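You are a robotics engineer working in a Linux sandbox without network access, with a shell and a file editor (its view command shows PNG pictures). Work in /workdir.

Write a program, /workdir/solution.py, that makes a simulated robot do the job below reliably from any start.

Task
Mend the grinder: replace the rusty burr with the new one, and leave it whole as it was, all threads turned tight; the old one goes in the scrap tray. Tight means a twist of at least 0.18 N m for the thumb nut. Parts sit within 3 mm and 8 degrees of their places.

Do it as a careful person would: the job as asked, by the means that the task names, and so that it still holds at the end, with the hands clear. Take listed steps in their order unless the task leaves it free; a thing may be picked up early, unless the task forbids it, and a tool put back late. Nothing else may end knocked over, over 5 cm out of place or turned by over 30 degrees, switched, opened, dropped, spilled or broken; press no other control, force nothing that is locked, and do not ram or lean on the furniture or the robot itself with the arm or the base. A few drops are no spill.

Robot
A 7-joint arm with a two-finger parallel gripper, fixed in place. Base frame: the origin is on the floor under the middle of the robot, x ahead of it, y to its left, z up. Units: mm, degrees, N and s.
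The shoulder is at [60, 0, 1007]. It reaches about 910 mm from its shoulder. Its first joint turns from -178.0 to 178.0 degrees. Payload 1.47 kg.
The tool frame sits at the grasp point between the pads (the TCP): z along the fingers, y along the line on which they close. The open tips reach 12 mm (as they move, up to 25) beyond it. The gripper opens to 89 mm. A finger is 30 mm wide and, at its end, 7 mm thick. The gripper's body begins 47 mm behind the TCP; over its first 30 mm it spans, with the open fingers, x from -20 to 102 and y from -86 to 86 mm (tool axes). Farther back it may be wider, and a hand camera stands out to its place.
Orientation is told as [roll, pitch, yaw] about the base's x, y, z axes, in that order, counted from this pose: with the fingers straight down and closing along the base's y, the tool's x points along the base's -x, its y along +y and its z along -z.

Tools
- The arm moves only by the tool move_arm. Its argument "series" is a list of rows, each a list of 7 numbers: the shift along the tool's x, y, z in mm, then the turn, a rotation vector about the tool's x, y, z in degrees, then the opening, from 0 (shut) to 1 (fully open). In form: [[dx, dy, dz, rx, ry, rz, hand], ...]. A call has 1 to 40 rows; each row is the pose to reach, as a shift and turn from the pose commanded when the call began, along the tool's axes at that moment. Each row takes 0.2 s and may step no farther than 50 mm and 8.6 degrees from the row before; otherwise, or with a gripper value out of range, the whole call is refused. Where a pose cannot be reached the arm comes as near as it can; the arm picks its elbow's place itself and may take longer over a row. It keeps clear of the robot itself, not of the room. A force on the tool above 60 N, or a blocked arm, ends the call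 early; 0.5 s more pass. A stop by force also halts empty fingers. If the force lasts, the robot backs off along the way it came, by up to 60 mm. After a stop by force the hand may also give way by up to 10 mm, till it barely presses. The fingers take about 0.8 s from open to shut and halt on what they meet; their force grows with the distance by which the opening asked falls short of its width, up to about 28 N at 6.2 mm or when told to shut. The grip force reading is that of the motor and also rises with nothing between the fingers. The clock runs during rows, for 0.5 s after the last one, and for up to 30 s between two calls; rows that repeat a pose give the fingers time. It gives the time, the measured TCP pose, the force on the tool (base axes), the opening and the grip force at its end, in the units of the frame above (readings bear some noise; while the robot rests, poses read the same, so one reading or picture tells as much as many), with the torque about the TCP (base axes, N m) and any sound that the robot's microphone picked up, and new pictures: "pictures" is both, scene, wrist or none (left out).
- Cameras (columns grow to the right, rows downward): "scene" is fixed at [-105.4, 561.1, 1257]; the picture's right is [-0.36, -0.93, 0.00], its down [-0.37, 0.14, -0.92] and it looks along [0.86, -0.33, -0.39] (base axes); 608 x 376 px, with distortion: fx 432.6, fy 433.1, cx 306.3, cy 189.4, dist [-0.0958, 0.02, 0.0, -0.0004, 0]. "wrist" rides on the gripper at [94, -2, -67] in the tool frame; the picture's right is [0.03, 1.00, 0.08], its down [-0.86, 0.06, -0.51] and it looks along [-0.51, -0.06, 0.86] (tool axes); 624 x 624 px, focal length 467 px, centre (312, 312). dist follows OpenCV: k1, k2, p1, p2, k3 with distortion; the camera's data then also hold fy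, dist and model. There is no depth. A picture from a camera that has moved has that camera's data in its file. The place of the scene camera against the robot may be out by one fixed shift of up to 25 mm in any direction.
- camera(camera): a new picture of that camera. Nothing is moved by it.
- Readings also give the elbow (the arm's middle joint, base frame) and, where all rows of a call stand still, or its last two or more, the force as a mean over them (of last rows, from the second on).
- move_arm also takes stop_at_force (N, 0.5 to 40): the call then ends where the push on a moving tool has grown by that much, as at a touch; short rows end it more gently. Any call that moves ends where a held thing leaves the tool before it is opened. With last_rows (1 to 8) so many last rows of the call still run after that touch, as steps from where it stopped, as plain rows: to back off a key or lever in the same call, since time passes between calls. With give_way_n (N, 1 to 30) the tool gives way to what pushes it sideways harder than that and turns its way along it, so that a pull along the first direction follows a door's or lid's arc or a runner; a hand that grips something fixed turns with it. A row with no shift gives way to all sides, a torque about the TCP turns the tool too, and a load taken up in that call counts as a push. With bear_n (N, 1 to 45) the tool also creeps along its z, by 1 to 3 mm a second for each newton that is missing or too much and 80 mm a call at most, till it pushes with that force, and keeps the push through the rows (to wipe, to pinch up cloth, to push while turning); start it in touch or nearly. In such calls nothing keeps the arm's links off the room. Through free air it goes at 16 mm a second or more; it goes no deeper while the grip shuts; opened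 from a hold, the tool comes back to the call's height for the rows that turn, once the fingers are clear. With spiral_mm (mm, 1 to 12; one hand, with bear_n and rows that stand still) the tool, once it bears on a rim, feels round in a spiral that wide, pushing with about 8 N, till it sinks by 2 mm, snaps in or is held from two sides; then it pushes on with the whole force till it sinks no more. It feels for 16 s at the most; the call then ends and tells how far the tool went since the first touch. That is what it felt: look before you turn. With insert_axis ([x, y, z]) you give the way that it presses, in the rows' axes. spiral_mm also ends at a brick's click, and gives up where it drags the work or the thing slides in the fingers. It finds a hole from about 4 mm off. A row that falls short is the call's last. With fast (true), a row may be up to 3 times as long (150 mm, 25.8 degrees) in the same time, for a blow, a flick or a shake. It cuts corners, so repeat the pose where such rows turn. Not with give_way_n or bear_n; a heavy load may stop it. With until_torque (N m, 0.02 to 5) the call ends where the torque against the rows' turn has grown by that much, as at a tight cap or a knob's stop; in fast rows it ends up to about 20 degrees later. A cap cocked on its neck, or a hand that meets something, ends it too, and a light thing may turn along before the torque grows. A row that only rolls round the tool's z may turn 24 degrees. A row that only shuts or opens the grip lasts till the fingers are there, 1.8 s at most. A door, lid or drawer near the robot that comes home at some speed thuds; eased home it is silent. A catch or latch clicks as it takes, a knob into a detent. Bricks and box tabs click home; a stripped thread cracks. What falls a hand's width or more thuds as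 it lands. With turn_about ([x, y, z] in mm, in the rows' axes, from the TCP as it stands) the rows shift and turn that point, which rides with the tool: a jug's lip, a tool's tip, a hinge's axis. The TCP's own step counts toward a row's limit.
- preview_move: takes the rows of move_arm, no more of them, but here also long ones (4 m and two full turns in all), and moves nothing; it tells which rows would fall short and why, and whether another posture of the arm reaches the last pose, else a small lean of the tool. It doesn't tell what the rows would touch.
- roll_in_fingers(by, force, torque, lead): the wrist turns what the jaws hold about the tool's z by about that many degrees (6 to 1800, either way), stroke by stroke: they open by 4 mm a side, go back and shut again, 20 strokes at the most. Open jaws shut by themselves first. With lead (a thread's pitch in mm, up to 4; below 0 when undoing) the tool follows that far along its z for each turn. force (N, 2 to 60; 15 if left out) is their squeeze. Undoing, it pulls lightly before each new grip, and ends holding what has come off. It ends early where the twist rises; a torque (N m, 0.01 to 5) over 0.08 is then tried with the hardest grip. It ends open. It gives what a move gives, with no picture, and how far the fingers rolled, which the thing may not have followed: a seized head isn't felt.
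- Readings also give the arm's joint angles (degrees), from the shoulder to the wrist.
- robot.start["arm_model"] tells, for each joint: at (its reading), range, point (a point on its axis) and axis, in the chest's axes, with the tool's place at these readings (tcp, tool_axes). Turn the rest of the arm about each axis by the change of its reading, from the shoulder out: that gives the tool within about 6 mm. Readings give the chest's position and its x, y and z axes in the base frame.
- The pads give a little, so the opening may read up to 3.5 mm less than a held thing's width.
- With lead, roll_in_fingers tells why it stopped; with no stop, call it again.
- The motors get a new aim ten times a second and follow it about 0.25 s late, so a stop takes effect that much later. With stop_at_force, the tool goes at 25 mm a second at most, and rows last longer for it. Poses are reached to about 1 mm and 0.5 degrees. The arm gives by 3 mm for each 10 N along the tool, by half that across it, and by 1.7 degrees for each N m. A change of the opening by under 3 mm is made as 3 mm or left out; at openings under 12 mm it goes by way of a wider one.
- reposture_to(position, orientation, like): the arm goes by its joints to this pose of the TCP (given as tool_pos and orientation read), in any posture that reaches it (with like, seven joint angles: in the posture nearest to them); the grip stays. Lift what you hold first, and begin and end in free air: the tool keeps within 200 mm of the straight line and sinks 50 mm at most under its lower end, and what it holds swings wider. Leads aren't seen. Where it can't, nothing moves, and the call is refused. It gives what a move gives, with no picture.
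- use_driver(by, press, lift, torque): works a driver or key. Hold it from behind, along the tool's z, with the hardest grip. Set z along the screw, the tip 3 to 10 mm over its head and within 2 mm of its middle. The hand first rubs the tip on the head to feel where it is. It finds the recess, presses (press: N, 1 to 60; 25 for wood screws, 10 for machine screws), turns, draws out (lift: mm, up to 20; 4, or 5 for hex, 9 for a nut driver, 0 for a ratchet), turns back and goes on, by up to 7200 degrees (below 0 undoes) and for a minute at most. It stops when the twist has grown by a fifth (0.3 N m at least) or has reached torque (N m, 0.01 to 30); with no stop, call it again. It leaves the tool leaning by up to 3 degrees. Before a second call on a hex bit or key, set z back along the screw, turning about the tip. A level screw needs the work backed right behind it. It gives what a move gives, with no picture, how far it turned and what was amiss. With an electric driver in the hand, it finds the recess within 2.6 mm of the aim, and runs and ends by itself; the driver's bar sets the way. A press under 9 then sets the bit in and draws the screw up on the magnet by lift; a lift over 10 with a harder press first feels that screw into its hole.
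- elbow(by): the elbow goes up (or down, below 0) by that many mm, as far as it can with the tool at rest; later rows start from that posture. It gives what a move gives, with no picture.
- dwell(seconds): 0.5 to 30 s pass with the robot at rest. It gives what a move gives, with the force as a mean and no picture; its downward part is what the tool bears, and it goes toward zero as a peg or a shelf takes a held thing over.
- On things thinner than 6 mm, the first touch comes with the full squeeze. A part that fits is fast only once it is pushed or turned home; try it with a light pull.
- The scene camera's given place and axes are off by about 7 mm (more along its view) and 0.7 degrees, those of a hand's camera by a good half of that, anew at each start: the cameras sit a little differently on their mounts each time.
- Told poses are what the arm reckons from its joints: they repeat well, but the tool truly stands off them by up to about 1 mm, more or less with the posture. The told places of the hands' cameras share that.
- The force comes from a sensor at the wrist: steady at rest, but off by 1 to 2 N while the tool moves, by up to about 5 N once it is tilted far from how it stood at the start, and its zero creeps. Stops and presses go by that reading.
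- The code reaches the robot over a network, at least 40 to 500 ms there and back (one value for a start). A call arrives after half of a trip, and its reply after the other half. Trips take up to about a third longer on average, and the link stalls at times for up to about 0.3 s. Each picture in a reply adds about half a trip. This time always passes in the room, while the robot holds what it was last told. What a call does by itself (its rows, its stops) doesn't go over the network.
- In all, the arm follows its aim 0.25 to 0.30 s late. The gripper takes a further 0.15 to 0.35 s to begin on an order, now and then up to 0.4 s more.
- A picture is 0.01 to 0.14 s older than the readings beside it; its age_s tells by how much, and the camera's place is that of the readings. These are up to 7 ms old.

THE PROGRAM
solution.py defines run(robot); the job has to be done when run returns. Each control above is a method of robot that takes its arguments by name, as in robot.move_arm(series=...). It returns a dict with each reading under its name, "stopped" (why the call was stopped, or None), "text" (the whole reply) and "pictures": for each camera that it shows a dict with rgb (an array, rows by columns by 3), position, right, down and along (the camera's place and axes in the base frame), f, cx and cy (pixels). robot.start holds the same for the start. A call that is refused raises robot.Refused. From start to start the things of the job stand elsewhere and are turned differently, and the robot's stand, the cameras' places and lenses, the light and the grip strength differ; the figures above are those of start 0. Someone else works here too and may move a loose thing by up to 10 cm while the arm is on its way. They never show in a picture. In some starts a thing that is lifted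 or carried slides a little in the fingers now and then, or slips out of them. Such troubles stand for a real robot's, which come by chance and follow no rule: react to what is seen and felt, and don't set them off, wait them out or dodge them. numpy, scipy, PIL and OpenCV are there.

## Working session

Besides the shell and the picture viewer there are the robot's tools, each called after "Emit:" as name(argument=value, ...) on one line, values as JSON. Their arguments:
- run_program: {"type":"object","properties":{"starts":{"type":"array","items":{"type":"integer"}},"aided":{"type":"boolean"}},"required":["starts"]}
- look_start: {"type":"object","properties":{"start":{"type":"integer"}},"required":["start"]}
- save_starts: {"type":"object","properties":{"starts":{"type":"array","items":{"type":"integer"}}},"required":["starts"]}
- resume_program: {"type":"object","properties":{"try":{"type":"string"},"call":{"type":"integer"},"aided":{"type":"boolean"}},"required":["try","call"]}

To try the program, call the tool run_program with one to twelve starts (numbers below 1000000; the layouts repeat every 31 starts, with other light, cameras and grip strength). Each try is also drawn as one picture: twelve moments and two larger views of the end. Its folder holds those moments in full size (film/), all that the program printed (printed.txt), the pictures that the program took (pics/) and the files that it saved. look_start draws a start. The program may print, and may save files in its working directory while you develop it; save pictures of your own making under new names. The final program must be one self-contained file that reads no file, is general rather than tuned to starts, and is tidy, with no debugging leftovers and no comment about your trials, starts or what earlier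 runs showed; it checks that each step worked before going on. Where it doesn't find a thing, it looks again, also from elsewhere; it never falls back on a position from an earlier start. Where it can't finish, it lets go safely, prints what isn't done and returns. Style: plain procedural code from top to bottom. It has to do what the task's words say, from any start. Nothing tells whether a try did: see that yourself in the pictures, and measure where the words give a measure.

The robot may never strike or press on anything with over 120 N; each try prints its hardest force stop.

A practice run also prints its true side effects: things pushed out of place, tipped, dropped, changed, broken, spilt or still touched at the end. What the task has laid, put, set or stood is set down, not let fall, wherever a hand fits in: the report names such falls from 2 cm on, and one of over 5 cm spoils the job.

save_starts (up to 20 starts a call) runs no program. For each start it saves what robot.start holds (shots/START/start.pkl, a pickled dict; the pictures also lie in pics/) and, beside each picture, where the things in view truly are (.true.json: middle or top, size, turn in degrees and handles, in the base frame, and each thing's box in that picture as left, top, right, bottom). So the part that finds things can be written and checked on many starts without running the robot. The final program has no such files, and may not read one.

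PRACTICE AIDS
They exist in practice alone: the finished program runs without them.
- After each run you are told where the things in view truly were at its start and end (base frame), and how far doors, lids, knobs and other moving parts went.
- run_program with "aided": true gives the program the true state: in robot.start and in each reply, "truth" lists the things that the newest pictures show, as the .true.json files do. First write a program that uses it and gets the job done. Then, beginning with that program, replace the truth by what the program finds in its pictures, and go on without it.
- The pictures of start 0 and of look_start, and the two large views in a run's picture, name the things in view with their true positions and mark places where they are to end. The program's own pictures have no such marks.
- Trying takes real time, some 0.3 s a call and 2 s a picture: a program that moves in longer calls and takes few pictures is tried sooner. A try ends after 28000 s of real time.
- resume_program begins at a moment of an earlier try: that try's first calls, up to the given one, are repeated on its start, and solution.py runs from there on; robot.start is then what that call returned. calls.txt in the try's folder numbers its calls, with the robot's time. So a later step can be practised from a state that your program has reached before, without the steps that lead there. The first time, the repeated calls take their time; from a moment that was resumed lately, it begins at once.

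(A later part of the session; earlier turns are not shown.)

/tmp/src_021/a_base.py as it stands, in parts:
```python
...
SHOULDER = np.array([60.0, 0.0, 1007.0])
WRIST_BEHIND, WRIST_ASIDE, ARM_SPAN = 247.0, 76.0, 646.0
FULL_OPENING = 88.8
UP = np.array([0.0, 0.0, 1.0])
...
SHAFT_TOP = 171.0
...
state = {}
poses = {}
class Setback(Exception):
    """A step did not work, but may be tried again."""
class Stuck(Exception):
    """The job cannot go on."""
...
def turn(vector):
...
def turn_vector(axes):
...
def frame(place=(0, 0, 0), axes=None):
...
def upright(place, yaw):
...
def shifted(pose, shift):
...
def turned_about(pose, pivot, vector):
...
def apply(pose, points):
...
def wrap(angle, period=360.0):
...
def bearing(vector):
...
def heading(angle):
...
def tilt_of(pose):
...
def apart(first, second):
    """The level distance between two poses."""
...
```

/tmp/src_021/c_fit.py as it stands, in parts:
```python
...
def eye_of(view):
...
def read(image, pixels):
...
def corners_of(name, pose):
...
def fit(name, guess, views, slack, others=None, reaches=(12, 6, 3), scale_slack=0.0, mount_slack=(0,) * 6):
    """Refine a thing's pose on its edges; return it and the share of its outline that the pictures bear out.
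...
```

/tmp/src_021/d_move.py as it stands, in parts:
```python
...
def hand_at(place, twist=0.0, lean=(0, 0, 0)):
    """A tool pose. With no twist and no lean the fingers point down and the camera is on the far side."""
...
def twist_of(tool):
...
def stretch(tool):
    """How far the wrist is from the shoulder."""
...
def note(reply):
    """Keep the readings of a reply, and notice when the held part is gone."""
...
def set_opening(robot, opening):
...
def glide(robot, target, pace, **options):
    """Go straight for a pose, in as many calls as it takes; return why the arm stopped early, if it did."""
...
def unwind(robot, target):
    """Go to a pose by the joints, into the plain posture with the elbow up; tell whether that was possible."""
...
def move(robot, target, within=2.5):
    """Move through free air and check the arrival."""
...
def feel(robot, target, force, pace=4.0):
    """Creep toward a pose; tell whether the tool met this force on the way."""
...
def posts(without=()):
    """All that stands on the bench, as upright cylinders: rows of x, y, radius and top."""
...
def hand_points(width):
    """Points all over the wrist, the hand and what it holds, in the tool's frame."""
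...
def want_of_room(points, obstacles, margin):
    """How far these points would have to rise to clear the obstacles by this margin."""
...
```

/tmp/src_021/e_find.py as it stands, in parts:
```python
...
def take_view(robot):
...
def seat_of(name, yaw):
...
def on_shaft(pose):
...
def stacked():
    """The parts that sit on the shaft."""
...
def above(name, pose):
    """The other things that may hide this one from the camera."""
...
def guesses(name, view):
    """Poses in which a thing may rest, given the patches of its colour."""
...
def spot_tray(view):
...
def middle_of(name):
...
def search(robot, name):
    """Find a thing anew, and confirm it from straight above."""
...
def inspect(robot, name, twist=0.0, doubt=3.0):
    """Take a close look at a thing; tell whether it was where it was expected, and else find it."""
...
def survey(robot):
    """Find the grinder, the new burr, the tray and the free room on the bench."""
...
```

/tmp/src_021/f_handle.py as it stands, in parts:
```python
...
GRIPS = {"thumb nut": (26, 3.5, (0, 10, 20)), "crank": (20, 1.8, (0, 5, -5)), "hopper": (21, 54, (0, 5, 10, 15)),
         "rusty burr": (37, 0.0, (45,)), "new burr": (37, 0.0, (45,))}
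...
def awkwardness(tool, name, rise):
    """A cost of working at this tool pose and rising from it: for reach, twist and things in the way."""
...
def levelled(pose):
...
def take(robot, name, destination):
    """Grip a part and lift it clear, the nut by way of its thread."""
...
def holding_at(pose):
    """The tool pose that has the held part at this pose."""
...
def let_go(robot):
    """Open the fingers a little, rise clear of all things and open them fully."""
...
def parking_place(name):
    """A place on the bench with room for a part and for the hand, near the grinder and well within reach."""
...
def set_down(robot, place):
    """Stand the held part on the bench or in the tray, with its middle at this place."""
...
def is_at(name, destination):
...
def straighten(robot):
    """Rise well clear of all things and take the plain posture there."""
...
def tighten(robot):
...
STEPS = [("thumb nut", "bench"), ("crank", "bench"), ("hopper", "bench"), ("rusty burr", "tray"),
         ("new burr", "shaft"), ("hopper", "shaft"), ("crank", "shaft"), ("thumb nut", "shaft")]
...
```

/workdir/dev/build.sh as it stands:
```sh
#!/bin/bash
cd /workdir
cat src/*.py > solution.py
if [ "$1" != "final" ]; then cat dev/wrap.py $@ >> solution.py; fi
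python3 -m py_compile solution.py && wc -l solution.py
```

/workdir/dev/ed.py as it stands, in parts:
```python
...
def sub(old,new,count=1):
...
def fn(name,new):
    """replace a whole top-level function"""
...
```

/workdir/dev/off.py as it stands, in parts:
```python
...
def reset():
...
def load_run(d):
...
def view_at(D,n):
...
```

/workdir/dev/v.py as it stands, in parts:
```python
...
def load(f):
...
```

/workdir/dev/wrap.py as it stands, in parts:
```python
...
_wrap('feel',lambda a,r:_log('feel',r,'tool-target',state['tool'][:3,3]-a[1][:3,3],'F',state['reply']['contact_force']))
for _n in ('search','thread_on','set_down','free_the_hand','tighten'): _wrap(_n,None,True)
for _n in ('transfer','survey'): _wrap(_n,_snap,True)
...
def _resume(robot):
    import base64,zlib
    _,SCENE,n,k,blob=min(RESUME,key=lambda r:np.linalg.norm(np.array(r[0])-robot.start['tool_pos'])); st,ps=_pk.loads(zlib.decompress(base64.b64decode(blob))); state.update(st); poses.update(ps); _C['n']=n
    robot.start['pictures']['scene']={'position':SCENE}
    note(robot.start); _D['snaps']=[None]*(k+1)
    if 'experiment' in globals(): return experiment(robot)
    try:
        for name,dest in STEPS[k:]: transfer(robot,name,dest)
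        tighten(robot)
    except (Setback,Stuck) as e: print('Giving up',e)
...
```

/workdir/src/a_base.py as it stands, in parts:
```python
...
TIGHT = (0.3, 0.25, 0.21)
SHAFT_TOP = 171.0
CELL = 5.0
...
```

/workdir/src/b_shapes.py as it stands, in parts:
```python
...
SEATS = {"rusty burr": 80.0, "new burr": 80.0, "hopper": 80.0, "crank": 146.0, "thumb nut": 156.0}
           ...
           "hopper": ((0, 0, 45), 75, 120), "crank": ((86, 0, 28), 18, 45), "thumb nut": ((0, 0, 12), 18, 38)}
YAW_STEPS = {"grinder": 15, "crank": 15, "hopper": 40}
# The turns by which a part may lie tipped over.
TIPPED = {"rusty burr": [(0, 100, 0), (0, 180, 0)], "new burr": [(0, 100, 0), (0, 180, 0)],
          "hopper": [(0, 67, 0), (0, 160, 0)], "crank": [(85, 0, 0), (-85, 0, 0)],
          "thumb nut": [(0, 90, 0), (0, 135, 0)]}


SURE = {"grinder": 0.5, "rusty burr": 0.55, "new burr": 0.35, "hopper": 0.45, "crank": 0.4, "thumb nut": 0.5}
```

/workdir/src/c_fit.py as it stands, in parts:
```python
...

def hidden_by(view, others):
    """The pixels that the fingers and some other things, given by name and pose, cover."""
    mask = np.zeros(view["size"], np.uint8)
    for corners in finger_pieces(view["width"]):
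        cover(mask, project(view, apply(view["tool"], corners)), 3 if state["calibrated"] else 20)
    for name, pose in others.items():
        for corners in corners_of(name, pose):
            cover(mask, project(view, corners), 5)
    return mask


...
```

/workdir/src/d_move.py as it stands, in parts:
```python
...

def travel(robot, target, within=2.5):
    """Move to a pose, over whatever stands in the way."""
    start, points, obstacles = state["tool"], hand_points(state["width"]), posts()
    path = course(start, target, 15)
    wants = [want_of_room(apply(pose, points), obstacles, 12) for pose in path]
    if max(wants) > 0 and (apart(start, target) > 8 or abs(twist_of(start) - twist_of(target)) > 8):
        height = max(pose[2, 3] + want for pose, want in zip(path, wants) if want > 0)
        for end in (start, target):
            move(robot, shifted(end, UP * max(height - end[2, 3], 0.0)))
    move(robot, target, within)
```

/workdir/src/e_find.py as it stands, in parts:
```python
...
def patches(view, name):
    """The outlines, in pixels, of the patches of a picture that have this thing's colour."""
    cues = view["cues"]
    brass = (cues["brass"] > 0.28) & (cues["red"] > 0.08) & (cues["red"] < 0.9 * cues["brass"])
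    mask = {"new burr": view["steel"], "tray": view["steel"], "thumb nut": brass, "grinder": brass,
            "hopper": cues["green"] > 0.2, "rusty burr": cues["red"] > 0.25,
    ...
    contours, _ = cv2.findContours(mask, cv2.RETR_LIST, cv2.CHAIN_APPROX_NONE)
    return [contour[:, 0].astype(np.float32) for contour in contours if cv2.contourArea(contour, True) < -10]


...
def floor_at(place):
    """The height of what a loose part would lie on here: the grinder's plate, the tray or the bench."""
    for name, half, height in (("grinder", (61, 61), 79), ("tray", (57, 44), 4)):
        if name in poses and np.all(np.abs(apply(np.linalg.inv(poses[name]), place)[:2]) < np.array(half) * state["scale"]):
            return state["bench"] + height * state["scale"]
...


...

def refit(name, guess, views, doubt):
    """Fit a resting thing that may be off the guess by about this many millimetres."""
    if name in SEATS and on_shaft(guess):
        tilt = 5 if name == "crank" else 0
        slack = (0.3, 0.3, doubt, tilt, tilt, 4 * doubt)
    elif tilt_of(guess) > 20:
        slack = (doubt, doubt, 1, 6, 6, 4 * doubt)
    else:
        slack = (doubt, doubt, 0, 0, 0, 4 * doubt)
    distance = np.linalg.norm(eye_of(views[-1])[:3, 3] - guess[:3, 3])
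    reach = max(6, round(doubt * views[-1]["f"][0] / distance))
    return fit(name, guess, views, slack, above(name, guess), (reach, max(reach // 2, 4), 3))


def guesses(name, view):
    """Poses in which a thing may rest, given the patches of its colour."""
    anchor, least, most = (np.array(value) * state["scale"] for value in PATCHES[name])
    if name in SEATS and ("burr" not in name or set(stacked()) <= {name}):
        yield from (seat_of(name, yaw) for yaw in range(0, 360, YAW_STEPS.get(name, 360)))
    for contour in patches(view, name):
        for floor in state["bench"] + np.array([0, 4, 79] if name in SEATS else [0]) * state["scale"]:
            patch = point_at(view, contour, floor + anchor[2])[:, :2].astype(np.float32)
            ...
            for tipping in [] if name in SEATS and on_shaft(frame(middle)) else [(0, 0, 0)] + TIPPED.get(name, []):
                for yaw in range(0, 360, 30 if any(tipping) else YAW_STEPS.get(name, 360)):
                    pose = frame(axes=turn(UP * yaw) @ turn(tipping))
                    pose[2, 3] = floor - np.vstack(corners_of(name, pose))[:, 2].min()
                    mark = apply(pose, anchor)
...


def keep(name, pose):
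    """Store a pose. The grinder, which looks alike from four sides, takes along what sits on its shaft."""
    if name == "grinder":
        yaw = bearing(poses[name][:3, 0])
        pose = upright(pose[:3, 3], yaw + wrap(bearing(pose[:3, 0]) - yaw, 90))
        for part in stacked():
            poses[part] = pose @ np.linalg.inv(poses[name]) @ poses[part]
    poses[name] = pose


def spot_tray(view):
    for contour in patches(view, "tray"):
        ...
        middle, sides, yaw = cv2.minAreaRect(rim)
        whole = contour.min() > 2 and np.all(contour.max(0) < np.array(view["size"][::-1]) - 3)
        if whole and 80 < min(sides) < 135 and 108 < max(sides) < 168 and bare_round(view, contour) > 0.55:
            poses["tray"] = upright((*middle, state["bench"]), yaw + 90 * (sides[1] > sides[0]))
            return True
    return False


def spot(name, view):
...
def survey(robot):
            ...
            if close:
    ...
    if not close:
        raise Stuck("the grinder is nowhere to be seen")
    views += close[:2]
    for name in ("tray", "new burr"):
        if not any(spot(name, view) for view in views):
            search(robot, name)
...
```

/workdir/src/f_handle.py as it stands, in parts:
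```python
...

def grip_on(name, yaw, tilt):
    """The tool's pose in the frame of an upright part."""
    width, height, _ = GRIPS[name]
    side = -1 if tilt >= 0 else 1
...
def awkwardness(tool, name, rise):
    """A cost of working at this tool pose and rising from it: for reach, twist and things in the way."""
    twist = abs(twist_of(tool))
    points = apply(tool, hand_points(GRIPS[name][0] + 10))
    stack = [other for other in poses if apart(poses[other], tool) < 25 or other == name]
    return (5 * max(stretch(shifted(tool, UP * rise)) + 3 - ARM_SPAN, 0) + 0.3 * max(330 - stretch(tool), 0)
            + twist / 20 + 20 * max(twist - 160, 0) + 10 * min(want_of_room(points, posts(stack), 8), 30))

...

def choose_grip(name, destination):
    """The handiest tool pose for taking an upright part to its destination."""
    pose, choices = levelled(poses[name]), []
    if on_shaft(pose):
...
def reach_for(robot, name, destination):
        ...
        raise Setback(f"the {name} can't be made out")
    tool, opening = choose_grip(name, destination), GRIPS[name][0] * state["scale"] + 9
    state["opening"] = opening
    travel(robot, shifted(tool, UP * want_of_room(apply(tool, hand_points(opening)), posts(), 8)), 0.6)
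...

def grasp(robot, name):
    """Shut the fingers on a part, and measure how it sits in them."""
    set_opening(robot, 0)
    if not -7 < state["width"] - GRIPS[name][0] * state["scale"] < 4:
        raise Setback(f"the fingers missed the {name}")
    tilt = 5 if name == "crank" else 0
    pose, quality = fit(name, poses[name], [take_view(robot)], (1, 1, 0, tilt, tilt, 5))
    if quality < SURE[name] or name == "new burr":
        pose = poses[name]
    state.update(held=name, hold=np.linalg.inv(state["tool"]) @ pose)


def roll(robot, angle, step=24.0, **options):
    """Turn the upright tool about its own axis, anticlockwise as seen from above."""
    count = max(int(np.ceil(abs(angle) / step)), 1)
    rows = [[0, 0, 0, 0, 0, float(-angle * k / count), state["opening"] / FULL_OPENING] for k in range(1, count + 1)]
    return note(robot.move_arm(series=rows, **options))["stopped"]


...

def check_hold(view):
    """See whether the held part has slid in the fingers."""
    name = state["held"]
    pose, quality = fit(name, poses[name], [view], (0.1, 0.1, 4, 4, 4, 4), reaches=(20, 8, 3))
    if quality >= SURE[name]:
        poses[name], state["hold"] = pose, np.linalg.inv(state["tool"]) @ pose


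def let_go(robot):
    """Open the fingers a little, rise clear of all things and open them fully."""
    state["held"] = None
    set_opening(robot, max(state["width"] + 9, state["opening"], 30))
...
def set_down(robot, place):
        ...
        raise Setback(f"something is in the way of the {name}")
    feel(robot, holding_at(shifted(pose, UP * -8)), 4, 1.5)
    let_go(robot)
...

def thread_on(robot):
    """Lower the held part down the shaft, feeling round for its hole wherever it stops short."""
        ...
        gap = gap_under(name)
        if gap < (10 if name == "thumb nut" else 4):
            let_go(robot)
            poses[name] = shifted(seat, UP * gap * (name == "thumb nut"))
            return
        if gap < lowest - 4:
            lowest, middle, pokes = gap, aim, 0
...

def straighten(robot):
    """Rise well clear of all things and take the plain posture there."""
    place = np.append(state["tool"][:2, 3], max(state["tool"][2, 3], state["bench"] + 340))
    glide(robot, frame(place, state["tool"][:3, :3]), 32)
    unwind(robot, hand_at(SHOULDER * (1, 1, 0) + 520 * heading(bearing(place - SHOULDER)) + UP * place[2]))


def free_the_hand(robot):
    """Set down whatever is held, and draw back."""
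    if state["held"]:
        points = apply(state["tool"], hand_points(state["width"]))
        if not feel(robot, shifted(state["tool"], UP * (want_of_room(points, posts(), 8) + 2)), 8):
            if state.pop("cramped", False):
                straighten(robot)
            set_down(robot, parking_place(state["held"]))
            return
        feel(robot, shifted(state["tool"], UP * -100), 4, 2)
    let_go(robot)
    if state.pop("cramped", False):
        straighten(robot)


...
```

```bash
cd /workdir && python3 - <<'E'
import json,glob
out=[]
for s in range(31):
    T={}
    for f in glob.glob(f'shots/{s}/**/*.true.json',recursive=True):
        j=json.load(open(f)); j=j if isinstance(j,list) else j.get('things',j)
        for t in j: T[t['name']]=t
    out.append((s,T.get('new burr',{}).get('tilt')))
print(out)
E
awk '/transfer rusty/{p=1} /transfer new/{p=0} p' runs/021_start3/log.txt | cut -c1-150; N=$(grep "check_hold" runs/021_start3/log.txt | sed -n 4p | awk '{print $1}'); awk -v n=$N '$1>=n-2 && $1<=n+5' runs/021_start3/moves.txt | dev/c 170 | sed 's/ T \[[^]]*\]//'; grep -h "track tray" runs/021_start*/log.txt | cut -c14-110 | awk 'NR%2==0'
```

```text
[(0, 0), (1, 0), (2, 0), (3, 0), (4, 0), (5, 0), (6, 0), (7, 0), (8, 0), (9, 0), (10, 0), (11, 0), (12, 0), (13, 0), (14, 0), (15, 0), (16, 0), (17, 0), (18, 0), (19, 0), (20, 0), (21, 0), (22, 0), (23, 0), (24, 0), (25, 0), (26, 0), (27, 0), (28, 0), (29, 0), (30, 0)]
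142   247  > transfer rusty burr tray
144   251    track tray True q0.64 (767.8 112.7 732.8 y121.8 t0.0) TRUE [768.0, 113.0] z731.0 y-59.0 t0
146   254    track grinder True q0.91 (674.3 308.4 732.8 y75.2 t0.0) TRUE [673.0, 305.0] z731.0 y-15.0 t0
146   254    track rusty burr True q1.00 (674.4 308.3 807.4 y-6.0 t0.0) TRUE [674.0, 308.0] z807.0 y-15.0 t0
150   261    feel False tool-target [-0.5  0.  -0.5] F [-0.2, 0.1, 0.3]
151   263    feel False tool-target [0.5 0.9 1.6] F [-0.2, -0.5, 1.4]
153   266    grasp rusty burr w 34.0 q0.85 hold [-13.6  -0.1  25. ] [ -0.1 -45.2   0. ] TRUE [674.0, 309.0] z807.0 y-14.0 t0
154   273    feel False tool-target [-0.3 -0.1 -1. ] F [-0.1, -0.2, -0.2]
158   278    track tray True q0.85 (763.7 109.6 732.8 y121.9 t0.0) TRUE [768.0, 113.0] z731.0 y-59.0 t0
158   278    > set_down
160   280      check_hold q0.96 hold [-16.8  -0.1  28.2] [ -1.3 -47.6   0.6] (764.3 109.7 764.6 y-29.7 t2.6) TRUE [765.0, 110.0] z768.0 y-30.0 t1
161   283      feel False tool-target [-0.9 -0.2 -0.7] F [-0.6, -0.2, -0.5]
162   286      feel False tool-target [0.8 0.5 2.3] F [0.1, 0.5, 2.4]
167   293    track rusty burr True q1.00 (764.0 105.9 736.8 y-16.4 t0.0) TRUE [765.0, 106.0] z734.0 y-30.0 t0
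158   278 1 pic [723.3,106.9,912.4] [-1.1,31.4,-166.2] F [-0.4,-0.2,-0.4] w 34.0 J [-18,28,28,106,-20,19,8] 
159   280 6  [756.4,108.4,796.4] [-0.2,45.2,-170.9] F [0.0,-0.2,-0.3] w 34.0 J [12,45,-9,105,-26,-17,27] 
160   280 1 pic [756.3,108.2,796.5] [-0.2,45.1,-170.9] F [-0.2,0.0,0.0] w 34.0 J [12,45,-9,105,-26,-17,27] 
161   283 7 {'sf': 4} [753.5,107.4,777.6] [-1.5,47.6,-172.6] F [-0.6,-0.2,-0.5] w 34.0 J [16,49,-13,106,-22,-23,27] 
162   286 16 {'sf': 4} [755.2,108.1,762.6] [-1.6,47.7,-172.6] F [0.1,0.5,2.4] w 34.0 J [16,51,-13,104,-20,-24,27] 
163   288 2  [755.1,108.8,761.8] [-1.5,47.8,-172.5] F [-0.4,0.6,3.3] w 42.8 J [16,52,-14,104,-20,-25,27] 
164   289 3  [754.5,107.8,791.4] [-1.6,47.6,-172.7] F [-0.2,-0.1,0.4] w 42.8 J [15,47,-12,106,-22,-22,26] 
165   290 1  [754.6,108.2,802.2] [-1.4,47.9,-172.5] F [-0.1,-0.3,0.4] w 88.8 J [15,45,-12,107,-22,-21,26] 
track tray True q0.72 (770.4 112.0 743.8 y126.8 t0.0) TRUE [772.0, 114.0] z742.0 y-56.0 t0
track tray True q0.74 (741.1 43.1 746.6 y135.5 t0.0) TRUE [741.0, 44.0] z745.0 y-45.0 t0
track tray True q1.00 (626.6 219.4 739.6 y134.7 t0.0) TRUE [626.0, 219.0] z739.0 y-45.0 t0
track tray True q0.79 (696.2 241.5 730.6 y149.9 t0.0) TRUE [694.0, 240.0] z731.0 y-30.0 t0
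track tray True q0.81 (627.7 121.0 734.3 y147.4 t0.0) TRUE [629.0, 122.0] z734.0 y-32.0 t0
track tray True q0.64 (767.8 112.7 732.8 y121.8 t0.0) TRUE [768.0, 113.0] z731.0 y-59.0 t0
track tray True q0.81 (722.2 104.0 738.5 y133.6 t0.0) TRUE [722.0, 105.0] z738.0 y-47.0 t0
track tray True q0.81 (607.7 126.8 747.6 y137.7 t0.0) TRUE [608.0, 127.0] z745.0 y-42.0 t0
track tray True q0.81 (684.8 134.6 748.5 y141.9 t0.0) TRUE [683.0, 135.0] z748.0 y-38.0 t0
track tray True q0.56 (746.6 -49.1 739.8 y135.2 t0.0) TRUE [747.0, -49.0] z738.0 y-45.0 t0
track tray True q0.57 (648.8 147.4 741.8 y150.3 t0.0) TRUE [648.0, 147.0] z741.0 y-29.0 t0
track tray True q0.81 (714.2 137.7 734.2 y122.4 t0.0) TRUE [714.0, 138.0] z733.0 y-58.0 t0
```

```bash
cd /workdir && cat > /tmp/e.py <<'E'
exec(open('/workdir/dev/ed.py').read())
sub('''          "hopper": [(0, 67, 0), (0, 160, 0)], "crank": [(85, 0, 0), (-85, 0, 0)],
          "thumb nut": [(0, 90, 0), (0, 135, 0)]}


SURE =''','''          "hopper": [(0, 67, 0)], "crank": [(86, 0, 0), (-86, 0, 0)], "thumb nut": [(0, 90, 0), (0, 135, 0)]}
# The share of its outline that has to show for a thing to count as seen.
SURE =''')
sub('"hopper": 40}','"hopper": 24}')
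fn('send','''
def send_rows(robot, rows, **options):
    series = [[*map(float, row), state["opening"] / FULL_OPENING] for row in rows]
    try:
        return note(robot.move_arm(series=series, **options))
    except robot.Refused as refusal:
        raise Setback(f"a move was refused: {refusal}") from refusal


def send(robot, path, **options):
    steps = [np.linalg.inv(state["tool"]) @ pose for pose in path]
    return send_rows(robot, [[*step[:3, 3], *turn_vector(step[:3, :3])] for step in steps], **options)
''')
fn('roll','''
def roll(robot, angle, step=24.0, **options):
    """Turn the upright tool about its own axis, anticlockwise as seen from above; return why it stopped early."""
    angles = np.linspace(0, -angle, max(int(np.ceil(abs(angle) / step)), 1) + 1)[1:]
    return send_rows(robot, [[0, 0, 0, 0, 0, part] for part in angles], **options)["stopped"]
''')
fn('straighten','')
sub('''def travel(robot, target, within=2.5):
    """Move to a pose, over whatever stands in the way."""
''','''def straighten(robot):
    """Rise well clear of all things and take the plain posture there."""
    place = np.append(state["tool"][:2, 3], max(state["tool"][2, 3], state["bench"] + 340))
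    glide(robot, frame(place, state["tool"][:3, :3]), 32)
    unwind(robot, hand_at(SHOULDER * (1, 1, 0) + 520 * heading(bearing(place - SHOULDER)) + UP * place[2]))
    state["cramped"] = False


def travel(robot, target, within=2.5):
    """Move to a pose, over whatever stands in the way. A cramped arm or a wrist bent back is straightened first."""
    if state["cramped"] or state["reply"]["joint angles"][5] < 0 and target[2, 2] < state["tool"][2, 2] - 0.05:
        straighten(robot)
''')
sub('(("grinder", (61, 61), 79), ("tray", (57, 44), 4))','(("grinder", (61, 61), PLATE), ("tray", (57, 44), TRAY_FLOOR))')
sub('np.array([0, 4, 79] if','np.array([0, TRAY_FLOOR, PLATE] if')
sub('SHAFT_TOP = 171.0','TRAY_FLOOR, PLATE, SHAFT_TOP = 3.0, 79.0, 171.0')
sub('''        if name in poses and np.all(np.abs(apply(np.linalg.inv(poses[name]), place)[:2]) < np.array(half) * state["scale"]):''',
'''        if name in poses and np.all(np.abs(apply(np.linalg.inv(poses[name]), place)[:2]) / state["scale"] < half):''')
fn('refit','''
def refit(name, guess, views, doubt):
    """Fit a resting thing that may be off the guess by about this many millimetres."""
    threaded = name in SEATS and on_shaft(guess)
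    if threaded:
        tilt = 5 if name == "crank" else 0
        slack = (0.3, 0.3, doubt, tilt, tilt, 4 * doubt)
    elif tilt_of(guess) > 20:
        slack = (doubt, doubt, 1, 6, 6, 4 * doubt)
    else:
        slack = (doubt, doubt, name == "hopper", 0, 0, 4 * doubt)
    distance = np.linalg.norm(eye_of(views[-1])[:3, 3] - guess[:3, 3])
    reach = max(6, round(doubt * views[-1]["f"][0] / distance))
    pose, quality = fit(name, guess, views, slack, above(name, guess), (reach, max(reach // 2, 4), 3))
    if not threaded:
        pose[2, 3] += foot_of(name, guess) - foot_of(name, pose)
    return pose, quality
''')
sub('''def hidden_by(view, others):''','''def foot_of(name, pose):
    return min(corners[:, 2].min() for corners in corners_of(name, pose))


def hidden_by(view, others):''')
sub('floor - np.vstack(corners_of(name, pose))[:, 2].min()','floor - foot_of(name, pose)')
sub('''        yield from (seat_of(name, yaw) for yaw in range(0, 360, YAW_STEPS.get(name, 360)))''',
'''        for gap in (0, 9):
            yield from (shifted(seat_of(name, yaw), UP * gap) for yaw in range(0, 360, YAW_STEPS.get(name, 360)))''')
sub('30 if any(tipping) else YAW_STEPS.get(name, 360)','YAW_STEPS.get(name, 30 if any(tipping) else 360)')
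sub('''    return [contour[:, 0].astype(np.float32) for contour in contours if cv2.contourArea(contour, True) < -10]''',
'''    return [contour[:, 0].astype(np.float32) for contour in contours if cv2.contourArea(contour, True) < -10
            and (name == "hopper" or 2 < contour.min() and np.all(contour < np.array(view["size"][::-1]) - 3))]''')
sub('''        whole = contour.min() > 2 and np.all(contour.max(0) < np.array(view["size"][::-1]) - 3)
        if whole and 80''','''        if 80''')
fn('keep','''
def keep(name, pose):
    """Store a pose, turned as before where that looks the same. The grinder takes along what sits on its shaft."""
    if name in ("grinder", "hopper") and tilt_of(pose) < 20:
        yaw = bearing(poses[name][:3, 0])
        pose = upright(pose[:3, 3], yaw + wrap(bearing(pose[:3, 0]) - yaw, 90 if name == "grinder" else 180))
    if name == "grinder":
        for part in stacked():
            poses[part] = pose @ np.linalg.inv(poses[name]) @ poses[part]
    poses[name] = pose
''')
fn('spot','''
def spot(name, *views):
    """Search whole pictures for a thing; keep its pose and tell whether it was there."""
    if name == "tray":
        return any(spot_tray(view) for view in views)
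    best, top = None, SURE[name]
    for view in views:
        for guess in guesses(name, view):
            pose, quality = refit(name, guess, [view], 7)
            if tilt_of(pose) > 20:
                quality -= 0.25 if name == "new burr" else 0.08
            if quality > top:
                best, top = pose, quality
    if best is not None:
        keep(name, best)
    return best is not None
''')
sub('''        return True
    search(robot, name)
    return False''','''        return True
    if not spot(name, view):
        search(robot, name)
    return False''')
sub('if not any(spot(name, view) for view in views):','if not spot(name, *views):')
sub('raise Stuck("the grinder is nowhere to be seen")','raise Setback("the grinder is nowhere to be seen")')

sub('''

def grip_on(name, yaw, tilt):''','''# Where each part is gripped when it lies tipped over, and its width there.
SIDES = {"thumb nut": ((0, 0, 11), 26), "crank": ((86, 0, 31), 25), "hopper": ((0, 0, 62), 22),
         "rusty burr": ((0, 0, 6), 37), "new burr": ((0, 0, 6), 37)}


def tipped(name):
    return tilt_of(poses[name]) > 20


def width_of(name):
    return (SIDES[name][1] if tipped(name) else GRIPS[name][0]) * state["scale"]


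def grip_on(name, yaw, tilt):''')
sub('''    twist = abs(twist_of(tool))
    points = apply(tool, hand_points(GRIPS[name][0] + 10))
    stack = [other for other in poses if apart(poses[other], tool) < 25 or other == name]
    return (5 * max(stretch(shifted(tool, UP * rise)) + 3 - ARM_SPAN, 0) + 0.3 * max(330 - stretch(tool), 0)
            + twist / 20 + 20 * max(twist - 160, 0) + 10 * min(want_of_room(points, posts(stack), 8), 30))''',
'''    twist = twist_of(tool)
    points = apply(tool, hand_points(GRIPS[name][0] + 10))
    stack = [other for other in poses if apart(poses[other], tool) < 25 or other == name]
    return (5 * max(stretch(shifted(tool, UP * rise)) + 3 - ARM_SPAN, 0) + 0.3 * max(330 - stretch(tool), 0)
            + abs(twist - state["favoured twist"]) / 20 + 20 * max(abs(twist) - 160, 0)
            + 10 * min(want_of_room(points, posts(stack), 8), 30))''')
sub('''def choose_grip(name, destination):
    """The handiest tool pose for taking an upright part to its destination."""
''','''def side_grip(name):
    """The handiest tool pose for taking a tipped part, with the fingers closing along the axis that it fell about."""
    place, choices = apply(poses[name], np.array(SIDES[name][0]) * state["scale"]), []
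    top = bearing(poses[name][:3, 2]) - bearing(place - SHOULDER) if tilt_of(poses[name]) < 160 else 0
    for twist, lean, cost in ((top, -20, 0), (top, -10, 10), (top, 0, 30), (top + 180, 58, 5), (top + 180, 48, 20)):
        tool = hand_at(place, twist) @ frame(axes=turn((0, lean, 0))) @ frame((3, 0, -20))
        choices.append((cost + awkwardness(tool, name, 0), tool))
    return min(choices, key=lambda choice: choice[0])[1]


def choose_grip(name, destination):
    """The handiest tool pose for taking a part to its destination."""
    if tipped(name):
        return side_grip(name)
''')
sub('GRIPS[name][0] * state["scale"] + 9\n','width_of(name) + (14 if tipped(name) else 10)\n')
fn('grasp','''
def grasp(robot, name):
    """Shut the fingers on a part, and measure how it sits in them."""
    set_opening(robot, 0)
    if not -7 < state["width"] - width_of(name) < 4:
        raise Setback(f"the fingers missed the {name}")
    pose, drooping = poses[name], name == "crank" and on_shaft(poses[name])
    if drooping:
        # Without the nut the crank hangs askew, and would jam on the shaft's square.
        move(robot, turned_about(state["tool"], apply(pose, (0, 0, 5)), -4.5 * pose[:3, 1]), 1)
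        pose = levelled(pose)
    if not tipped(name):
        across = state["tool"][:3, 1]
        pose = shifted(pose, across * ((state["tool"][:3, 3] - pose[:3, 3]) @ across))
        seen, quality = fit(name, pose, [take_view(robot)], (0.4, 0.4, 2, 3 * drooping, 3 * drooping, 5))
        pose = seen if quality >= SURE[name] else pose
    state.update(held=name, hold=np.linalg.inv(state["tool"]) @ pose)
''')
fn('check_hold','''
def check_hold(view):
    """See whether the held part has plainly slid in the fingers, and if so, how."""
    name = state["held"]
    _, as_before = fit(name, poses[name], [view], (0.2, 0.2, 0.5, 0, 0, 1), reaches=(4, 3))
    pose, quality = max((fit(name, shifted(poses[name], -UP * drop), [view], (0.5, 0.5, 4, tilt, tilt, 4),
                             reaches=(20, 8, 3)) for tilt in (0, 5) for drop in (0, 6)),
                        key=lambda found: found[1] - 0.03 * tilt_of(np.linalg.inv(poses[name]) @ found[0]) ** 0.7)
    if quality > max(SURE[name], as_before + 0.25):
        poses[name], state["hold"] = pose, np.linalg.inv(state["tool"]) @ pose
''')
sub('feel(robot, holding_at(shifted(pose, UP * -8)), 4, 1.5)','feel(robot, holding_at(shifted(pose, UP * -12)), 3.5, 1.5)')
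sub('''def thread_on(robot):''','''def stand_up(robot):
    """Turn the tipped part in the fingers as near to upright as the hand allows, and put it on the bench."""
    name, top = state["held"], state["hold"][:3, 2]
    place = parking_place(name) + UP * 65
    tool = hand_at(place) @ frame(axes=turn((0, np.clip(bearing((-top[2], top[0])), -22, 62), 0)))
    corners = np.vstack(corners_of(name, tool @ state["hold"]))
    tool = shifted(tool, place - (corners.min(0) + corners.max(0)) / 2)
    move(robot, shifted(state["tool"], UP * 40))
    travel(robot, tool)
    feel(robot, shifted(tool, UP * -65), 2.5, 2)
    let_go(robot)


def thread_on(robot):''')
sub('''        if gap < (10 if name == "thumb nut" else 4):
''','''        if gap < (10 if name == "thumb nut" else 4):
            if name == "crank":
                # The nut will drag the crank back by about this much.
                roll(robot, 2)
''')
fn('free_the_hand','''
def free_the_hand(robot):
    """Set down whatever is held, and draw back. What sticks on the shaft is left there."""
    if state["held"]:
        points = apply(state["tool"], hand_points(state["width"]))
        if not feel(robot, shifted(state["tool"], UP * (want_of_room(points, posts(), 8) + 2)), 8):
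            if state["hold"][2, 2] > -0.5 or state["hold"][0, 2] < -0.35:
                stand_up(robot)
            else:
                set_down(robot, parking_place(state["held"]))
            return
        feel(robot, shifted(state["tool"], UP * -100), 4, 2)
    let_go(robot)
''')
fn('transfer','''
def put(robot, destination):
    """Put the held part at its destination."""
    if destination == "shaft":
        thread_on(robot)
    elif destination == "tray":
        inspect(robot, "tray")
        set_down(robot, poses["tray"][:3, 3] + UP * TRAY_FLOOR)
    else:
        set_down(robot, parking_place(state["held"]))


def transfer(robot, name, destination):
    """Bring a part to the bench, the tray or the shaft, and see that it is there."""
    for attempt, twist in enumerate((0, 0, 0, 50, -50, 90, -90, 30, -30, 0)):
        state["favoured twist"] = twist
        try:
            if attempt:
                free_the_hand(robot)
                search(robot, name)
            if not is_at(name, destination):
                take(robot, name, destination)
                if tipped(name):
                    stand_up(robot)
                    continue
                put(robot, destination)
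            if destination == "tray":
                inspect(robot, "tray")
            inspect(robot, name, twist_of(state["tool"]), 5)
            if is_at(name, destination):
                return
        except Setback as trouble:
            print(f"Trying again: {trouble}.")
    raise Stuck(f"the {name} could not be brought to the {destination}")
''')
fn('run','''
def begin(robot):
    """Take in the first readings and look round."""
    poses.clear()
    state.clear()
    state.update({"grey": np.full(3, 100.0), "mount": np.eye(4), "scale": 1.0, "calibrated": False, "held": None,
                  "paper": [], "yaws": {}, "opening": FULL_OPENING, "cramped": False, "favoured twist": 0})
    note(robot.start)
    picture = robot.start["pictures"]["wrist"]
    eye = frame(picture["position"], np.column_stack([picture["right"], picture["down"], picture["along"]]))
    state.update(bracket=np.linalg.inv(state["tool"]) @ eye, bench=state["tool"][2, 3] - 400)
    for _ in range(3):
        try:
            survey(robot)
            return
        except Setback as trouble:
            print(f"Trying again: {trouble}.")
    raise Stuck("the bench could not be surveyed")


def last_look(robot):
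    """Look at the rebuilt grinder; return the parts that are not seen in their places."""
    return [name for name in ("hopper", "crank", "thumb nut")
            if not (any(inspect(robot, name, 0, 5) for _ in range(2)) and is_at(name, "shaft"))]


def withdraw(robot):
    """Empty the hand, if need be right where it is, and take it clear of the bench."""
    try:
        free_the_hand(robot)
    except Setback:
        if state["held"]:
            feel(robot, shifted(state["tool"], UP * -450), 3)
        let_go(robot)
    straighten(robot)


def run(robot):
    undone = [f"{name} to the {destination}" for name, destination in STEPS] + ["tighten the thumb nut", "last look"]
    try:
        begin(robot)
        for name, destination in STEPS:
            transfer(robot, name, destination)
            undone.pop(0)
        tighten(robot)
        undone.pop(0)
        undone = [f"{name} into its place" for name in last_look(robot)]
    except (Setback, Stuck) as trouble:
        print(f"Giving up: {trouble}.")
    try:
        withdraw(robot)
    except Setback as trouble:
        undone.append(f"hand clear ({trouble})")
    print(f"Not done: {', '.join(undone)}." if undone else "The grinder is mended.")
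''')
E
python3 /tmp/e.py; python3 dev/t2.py | grep "burr\|tray" | cut -c1-130; cat > dev/t4.py <<'E'
exec(open('/workdir/dev/off.py').read())
import re
# re-spot parts in the views in which they were tracked; report misses against the truth
for d in sorted(glob.glob('/workdir/runs/%s*'%sys.argv[1])):
    reset(); D=load_run(d); out=[]; t0=time.time(); k=0
    for l in open(d+'/log.txt'):
        m=re.search(r'^ *(\d+).*(track|spot) (%s) .*TRUE \[([-\d.]+), ([-\d.]+)\] z([\d.]+) y([-\d.]+) t(\d+)'%sys.argv[2],l)
        if not m: continue
        k+=1
        if k>int(sys.argv[3]): break
        n=int(m[1]); name=m[3]; T=np.array(m.groups()[3:],float)
        sn=[s for s in D['snaps'] if s and s[0]<n][-1]; st,ps=pickle.loads(sn[2]); state.update(st); poses.clear(); poses.update(ps)
        ok=spot(name,view_at(D,n)); p=poses[name]; D['cache'].clear()
        e=middle_of(name)[:2]-T[:2]
        out.append('%d:'%n+('MISS' if not ok else '%.0f/%.0f/%.0f'%(np.linalg.norm(e),wrap(bearing(p[:3,0])-T[3],180) if name in('hopper','crank') else 0,tilt_of(p)-T[4])))
    print(d[-8:],' '.join(out),'%.1fs'%((time.time()-t0)/max(k,1)),flush=True)
E
python3 dev/t4.py 021 hopper 6 > /tmp/o1 & python3 dev/t4.py 021_start5 crank 14; wait; cat /tmp/o1
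```

```text
0 new burr 0.6  2:0.69(-1,-1) 3:0.75(3,2) 4:0.70(0,-1) 9:0.82(1,-0)
0 tray 0.0  1:1.00(-7,3) 10:1.00(-2,1)
1 new burr 1.0  1:0.80(0,1) 2:0.68(0,0) 3:0.74(1,0) 4:0.74(0,0) 9:0.71(0,0) 10:0.81(0,0)
1 tray 0.0  1:1.00(-1,0) 11:1.00(0,-0)
2 new burr 0.7  2:0.68(-1,4) 3:0.69(-2,1) 4:MISS 9:0.86(-2,1) 10:0.71(-1,1)
2 tray 0.0  1:1.00(-1,0) 2:1.00(-5,5) 4:MISS 11:1.00(1,3)
3 new burr 0.7  2:0.71(0,-0) 3:0.73(1,-0) 4:0.72(-1,-0) 9:0.91(-1,0)
3 tray 0.0  1:1.00(-4,5) 4:1.00(-2,3) 10:1.00(1,1)
4 new burr 0.8  2:0.63(0,-1) 3:0.77(2,0) 4:0.75(-0,-1) 9:0.73(1,-1) 10:0.83(0,-0)
4 tray 0.0  1:1.00(-5,3) 11:1.00(2,-3)
5 new burr 0.7  2:0.72(-1,2) 3:0.62(5,2)T 4:0.79(-1,1) 9:0.76(-0,1)
5 tray 0.0  1:1.00(-4,5) 2:1.00(-3,5) 10:1.00(0,1)
6 new burr 0.8  2:0.66(0,-0) 3:0.67(2,1) 4:0.81(-0,-1) 9:0.71(1,0) 10:0.84(0,1)
6 tray 0.0  1:1.00(-2,-0) 2:1.00(0,3) 4:MISS 11:1.00(2,-0)
9 new burr 0.6  3:0.75(0,-0) 9:0.65(1,-0) 10:0.67(1,0)
9 tray 0.0  1:1.00(-5,3) 11:1.00(1,0)
13 new burr 0.6  3:0.72(-0,0) 4:MISS 9:0.80(-0,-0) 10:0.73(-0,0)
13 tray 0.0  1:1.00(-1,0) 2:1.00(-4,6) 11:1.00(1,-0)
15 new burr 0.5  1:MISS 2:0.64(1,1)T 3:MISS 4:0.62(0,-0) 9:0.88(0,1)
15 tray 0.0  1:1.00(-2,2) 10:1.00(2,2)
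22 new burr 0.9  1:MISS 2:0.58(0,0) 3:0.75(-0,1) 4:0.71(0,1) 9:0.82(-1,0) 10:0.84(-0,0)
22 tray 0.0  1:1.00(-0,-0) 2:1.00(-0,5) 11:1.00(-0,-2)
27 new burr 0.9  1:0.79(-1,1) 2:0.83(1,1) 3:0.85(2,1) 9:0.74(0,1) 10:0.79(0,1) 11:MISS
27 tray 0.0  1:1.00(-2,0) 2:1.00(0,2) 9:MISS 11:1.00(1,1)
1_start5 107:1/0/-3 127:1/0/0 228:1/0/0 240:9/0/-1 242:10/0/-1 244:10/0/0 246:10/0/0 248:9/0/-0 250:10/0/0 252:9/0/-0 254:10/0/-1 256:10/0/0 258:10/0/1 260:9/0/-0 1.0s
1_start0 138:0/1/0 158:1/0/0 211:1/0/0 232:1/-0/0 0.5s
1_start1 146:1/0/0 165:1/-0/0 167:0/-0/0 169:0/-0/0 229:0/-0/0 249:1/-0/0 0.5s
_start13 118:1/-0/0 136:1/0/0 204:1/0/0 225:1/-0/0 0.5s
1_start2 128:1/-0/0 146:1/0/0 199:1/0/0 229:1/-0/0 0.5s
_start22 149:0/0/0 167:0/-0/0 335:1/-0/0 356:0/-1/0 0.5s
1_start3 122:0/0/0 142:1/0/0 196:0/0/0 215:0/-0/0 0.4s
1_start4 126:1/0/0 144:0/1/0 197:0/1/0 216:1/-0/0 0.4s
1_start5 129:1/0/0 147:0/0/0 198:0/0/0 226:0/1/0 0.5s
1_start6 126:1/0/0 144:1/0/0 192:1/0/0 211:1/-0/0 0.4s
1_start7 204:1/-0/0 223:1/0/0 283:1/0/0 302:0/1/0 0.5s
1_start8 121:0/0/0 141:1/0/0 193:1/0/0 218:0/-1/0 0.5s
1_start9 154:0/0/0 171:1/1/0 384:1/1/0 423:0/1/0 0.5s
```

```bash
cd /workdir && sed -i "s/state.update(st); poses.update(ps); _C\['n'\]=n/state.update({'cramped':False,'favoured twist':0}); state.update(st); poses.update(ps); _C['n']=n/; s/for _n in ('search',/for _n in ('stand_up','last_look','search',/" dev/wrap.py && sed -i "s/^        tighten(robot)$/        tighten(robot); print(last_look(robot)); withdraw(robot)/" dev/wrap.py && python3 dev/resume.py 021_start5:6
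```

```text
1322 solution.py
021_start5 resume at call 226 after ['hopper', 'shaft']
```

Emit:
resume_program(try="021_start5", call=238, aided=true)

```text
start 5: the program ran to its end; ended at 526 s after 47 calls; force stops 0; side effects: none; picture: runs/022_start5/film.png
truly, at the start (base frame, mm): coffee grinder middle [444.0, 572.0, 826.0], turned -133.0 degrees; new burr middle [338.0, 463.0, 758.0], turned -33.0 degrees; hopper middle [447.0, 569.0, 851.0], turned -133.0 degrees; crank middle [417.0, 538.0, 899.0], turned -133.0 degrees; thumb nut middle [447.0, 569.0, 905.0], turned 73.0 degrees; mill scrap top [608.0, 127.0, 749.0], turned -42.0 degrees; scrap tray middle [608.0, 127.0, 758.0], turned -42.0 degrees
truly, at the end (base frame, mm): coffee grinder middle [444.0, 572.0, 826.0], turned -133.0 degrees; hopper middle [447.0, 570.0, 851.0], turned -135.0 degrees; crank middle [517.0, 477.0, 756.0], turned -154.0 degrees; thumb nut middle [270.0, 556.0, 757.0], turned 45.0 degrees; rusty burr middle [609.0, 127.0, 762.0], turned -177.0 degrees; mill scrap top [608.0, 127.0, 749.0], turned -42.0 degrees
Trying again: the fingers missed the crank.
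Giving up the crank is nowhere to be seen
```

```bash
cd /workdir; grep -v "track grinder" runs/022_start5/log.txt | cut -c1-150 | head -42;  tail -9 runs/022_start5/log.txt | cut -c1-130
```

```text
226   437  > transfer crank shaft
228   440    track crank False q0.04 (547.2 407.7 747.6 y-139.6 t0.0) TRUE [546.0, 411.0] z742.0 y-134.0 t87
228   440    spot crank True (588.1 427.4 759.3 y-133.9 t87.0) TRUE [546.0, 411.0] z742.0 y-134.0 t87
230   443    track crank True q0.80 (587.9 426.9 761.6 y-133.9 t87.2) TRUE [546.0, 411.0] z742.0 y-134.0 t87
235   453    feel False tool-target [ 0.2 -0.5 -0.6] F [-0.2, -0.2, 0.1]
236   454    feel False tool-target [-0.3  0.  -0.2] F [0.0, -0.6, 0.1]
237   456    > free_the_hand
239   459    > search crank
241   464      spot crank False  TRUE [517.0, 477.0] z742.0 y-154.0 t87
243   467      spot crank False  TRUE [517.0, 477.0] z742.0 y-154.0 t87
245   470      spot crank False  TRUE [517.0, 477.0] z742.0 y-154.0 t87
247   474      spot crank False  TRUE [517.0, 477.0] z742.0 y-154.0 t87
249   477      spot crank False  TRUE [517.0, 477.0] z742.0 y-154.0 t87
251   482      spot crank False  TRUE [517.0, 477.0] z742.0 y-154.0 t87
253   486      spot crank False  TRUE [517.0, 477.0] z742.0 y-154.0 t87
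255   490      spot crank False  TRUE [517.0, 477.0] z742.0 y-154.0 t87
257   493      spot crank False  TRUE [517.0, 477.0] z742.0 y-154.0 t87
259   496      spot crank False  TRUE [517.0, 477.0] z742.0 y-154.0 t87
261   501      spot crank False  TRUE [517.0, 477.0] z742.0 y-154.0 t87
263   505      spot crank False  TRUE [517.0, 477.0] z742.0 y-154.0 t87
265   508      spot crank False  TRUE [517.0, 477.0] z742.0 y-154.0 t87
267   512      spot crank False  TRUE [517.0, 477.0] z742.0 y-154.0 t87
269   514      spot crank False  TRUE [517.0, 477.0] z742.0 y-154.0 t87
271   522      spot crank False  TRUE [517.0, 477.0] z742.0 y-154.0 t87
273   526      spot crank False  TRUE [517.0, 477.0] z742.0 y-154.0 t87
273   526  END {'grinder': '(446.5 569.7 747.6 y47.2 t0.0)', 'thumb nut': '(269.7 555.7 747.6 y-71.0 t0.0)', 'crank': '(587.9 426.9 761.6 y-133.9 t87.
259   496      spot crank False  TRUE [517.0, 477.0] z742.0 y-154.0 t87
261   501      spot crank False  TRUE [517.0, 477.0] z742.0 y-154.0 t87
263   505      spot crank False  TRUE [517.0, 477.0] z742.0 y-154.0 t87
265   508      spot crank False  TRUE [517.0, 477.0] z742.0 y-154.0 t87
267   512      spot crank False  TRUE [517.0, 477.0] z742.0 y-154.0 t87
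269   514      spot crank False  TRUE [517.0, 477.0] z742.0 y-154.0 t87
271   522      spot crank False  TRUE [517.0, 477.0] z742.0 y-154.0 t87
273   526      spot crank False  TRUE [517.0, 477.0] z742.0 y-154.0 t87
273   526  END {'grinder': '(446.5 569.7 747.6 y47.2 t0.0)', 'thumb nut': '(269.7 555.7 747.6 y-71.0 t0.0)', 'crank': '(587.9 426.
```

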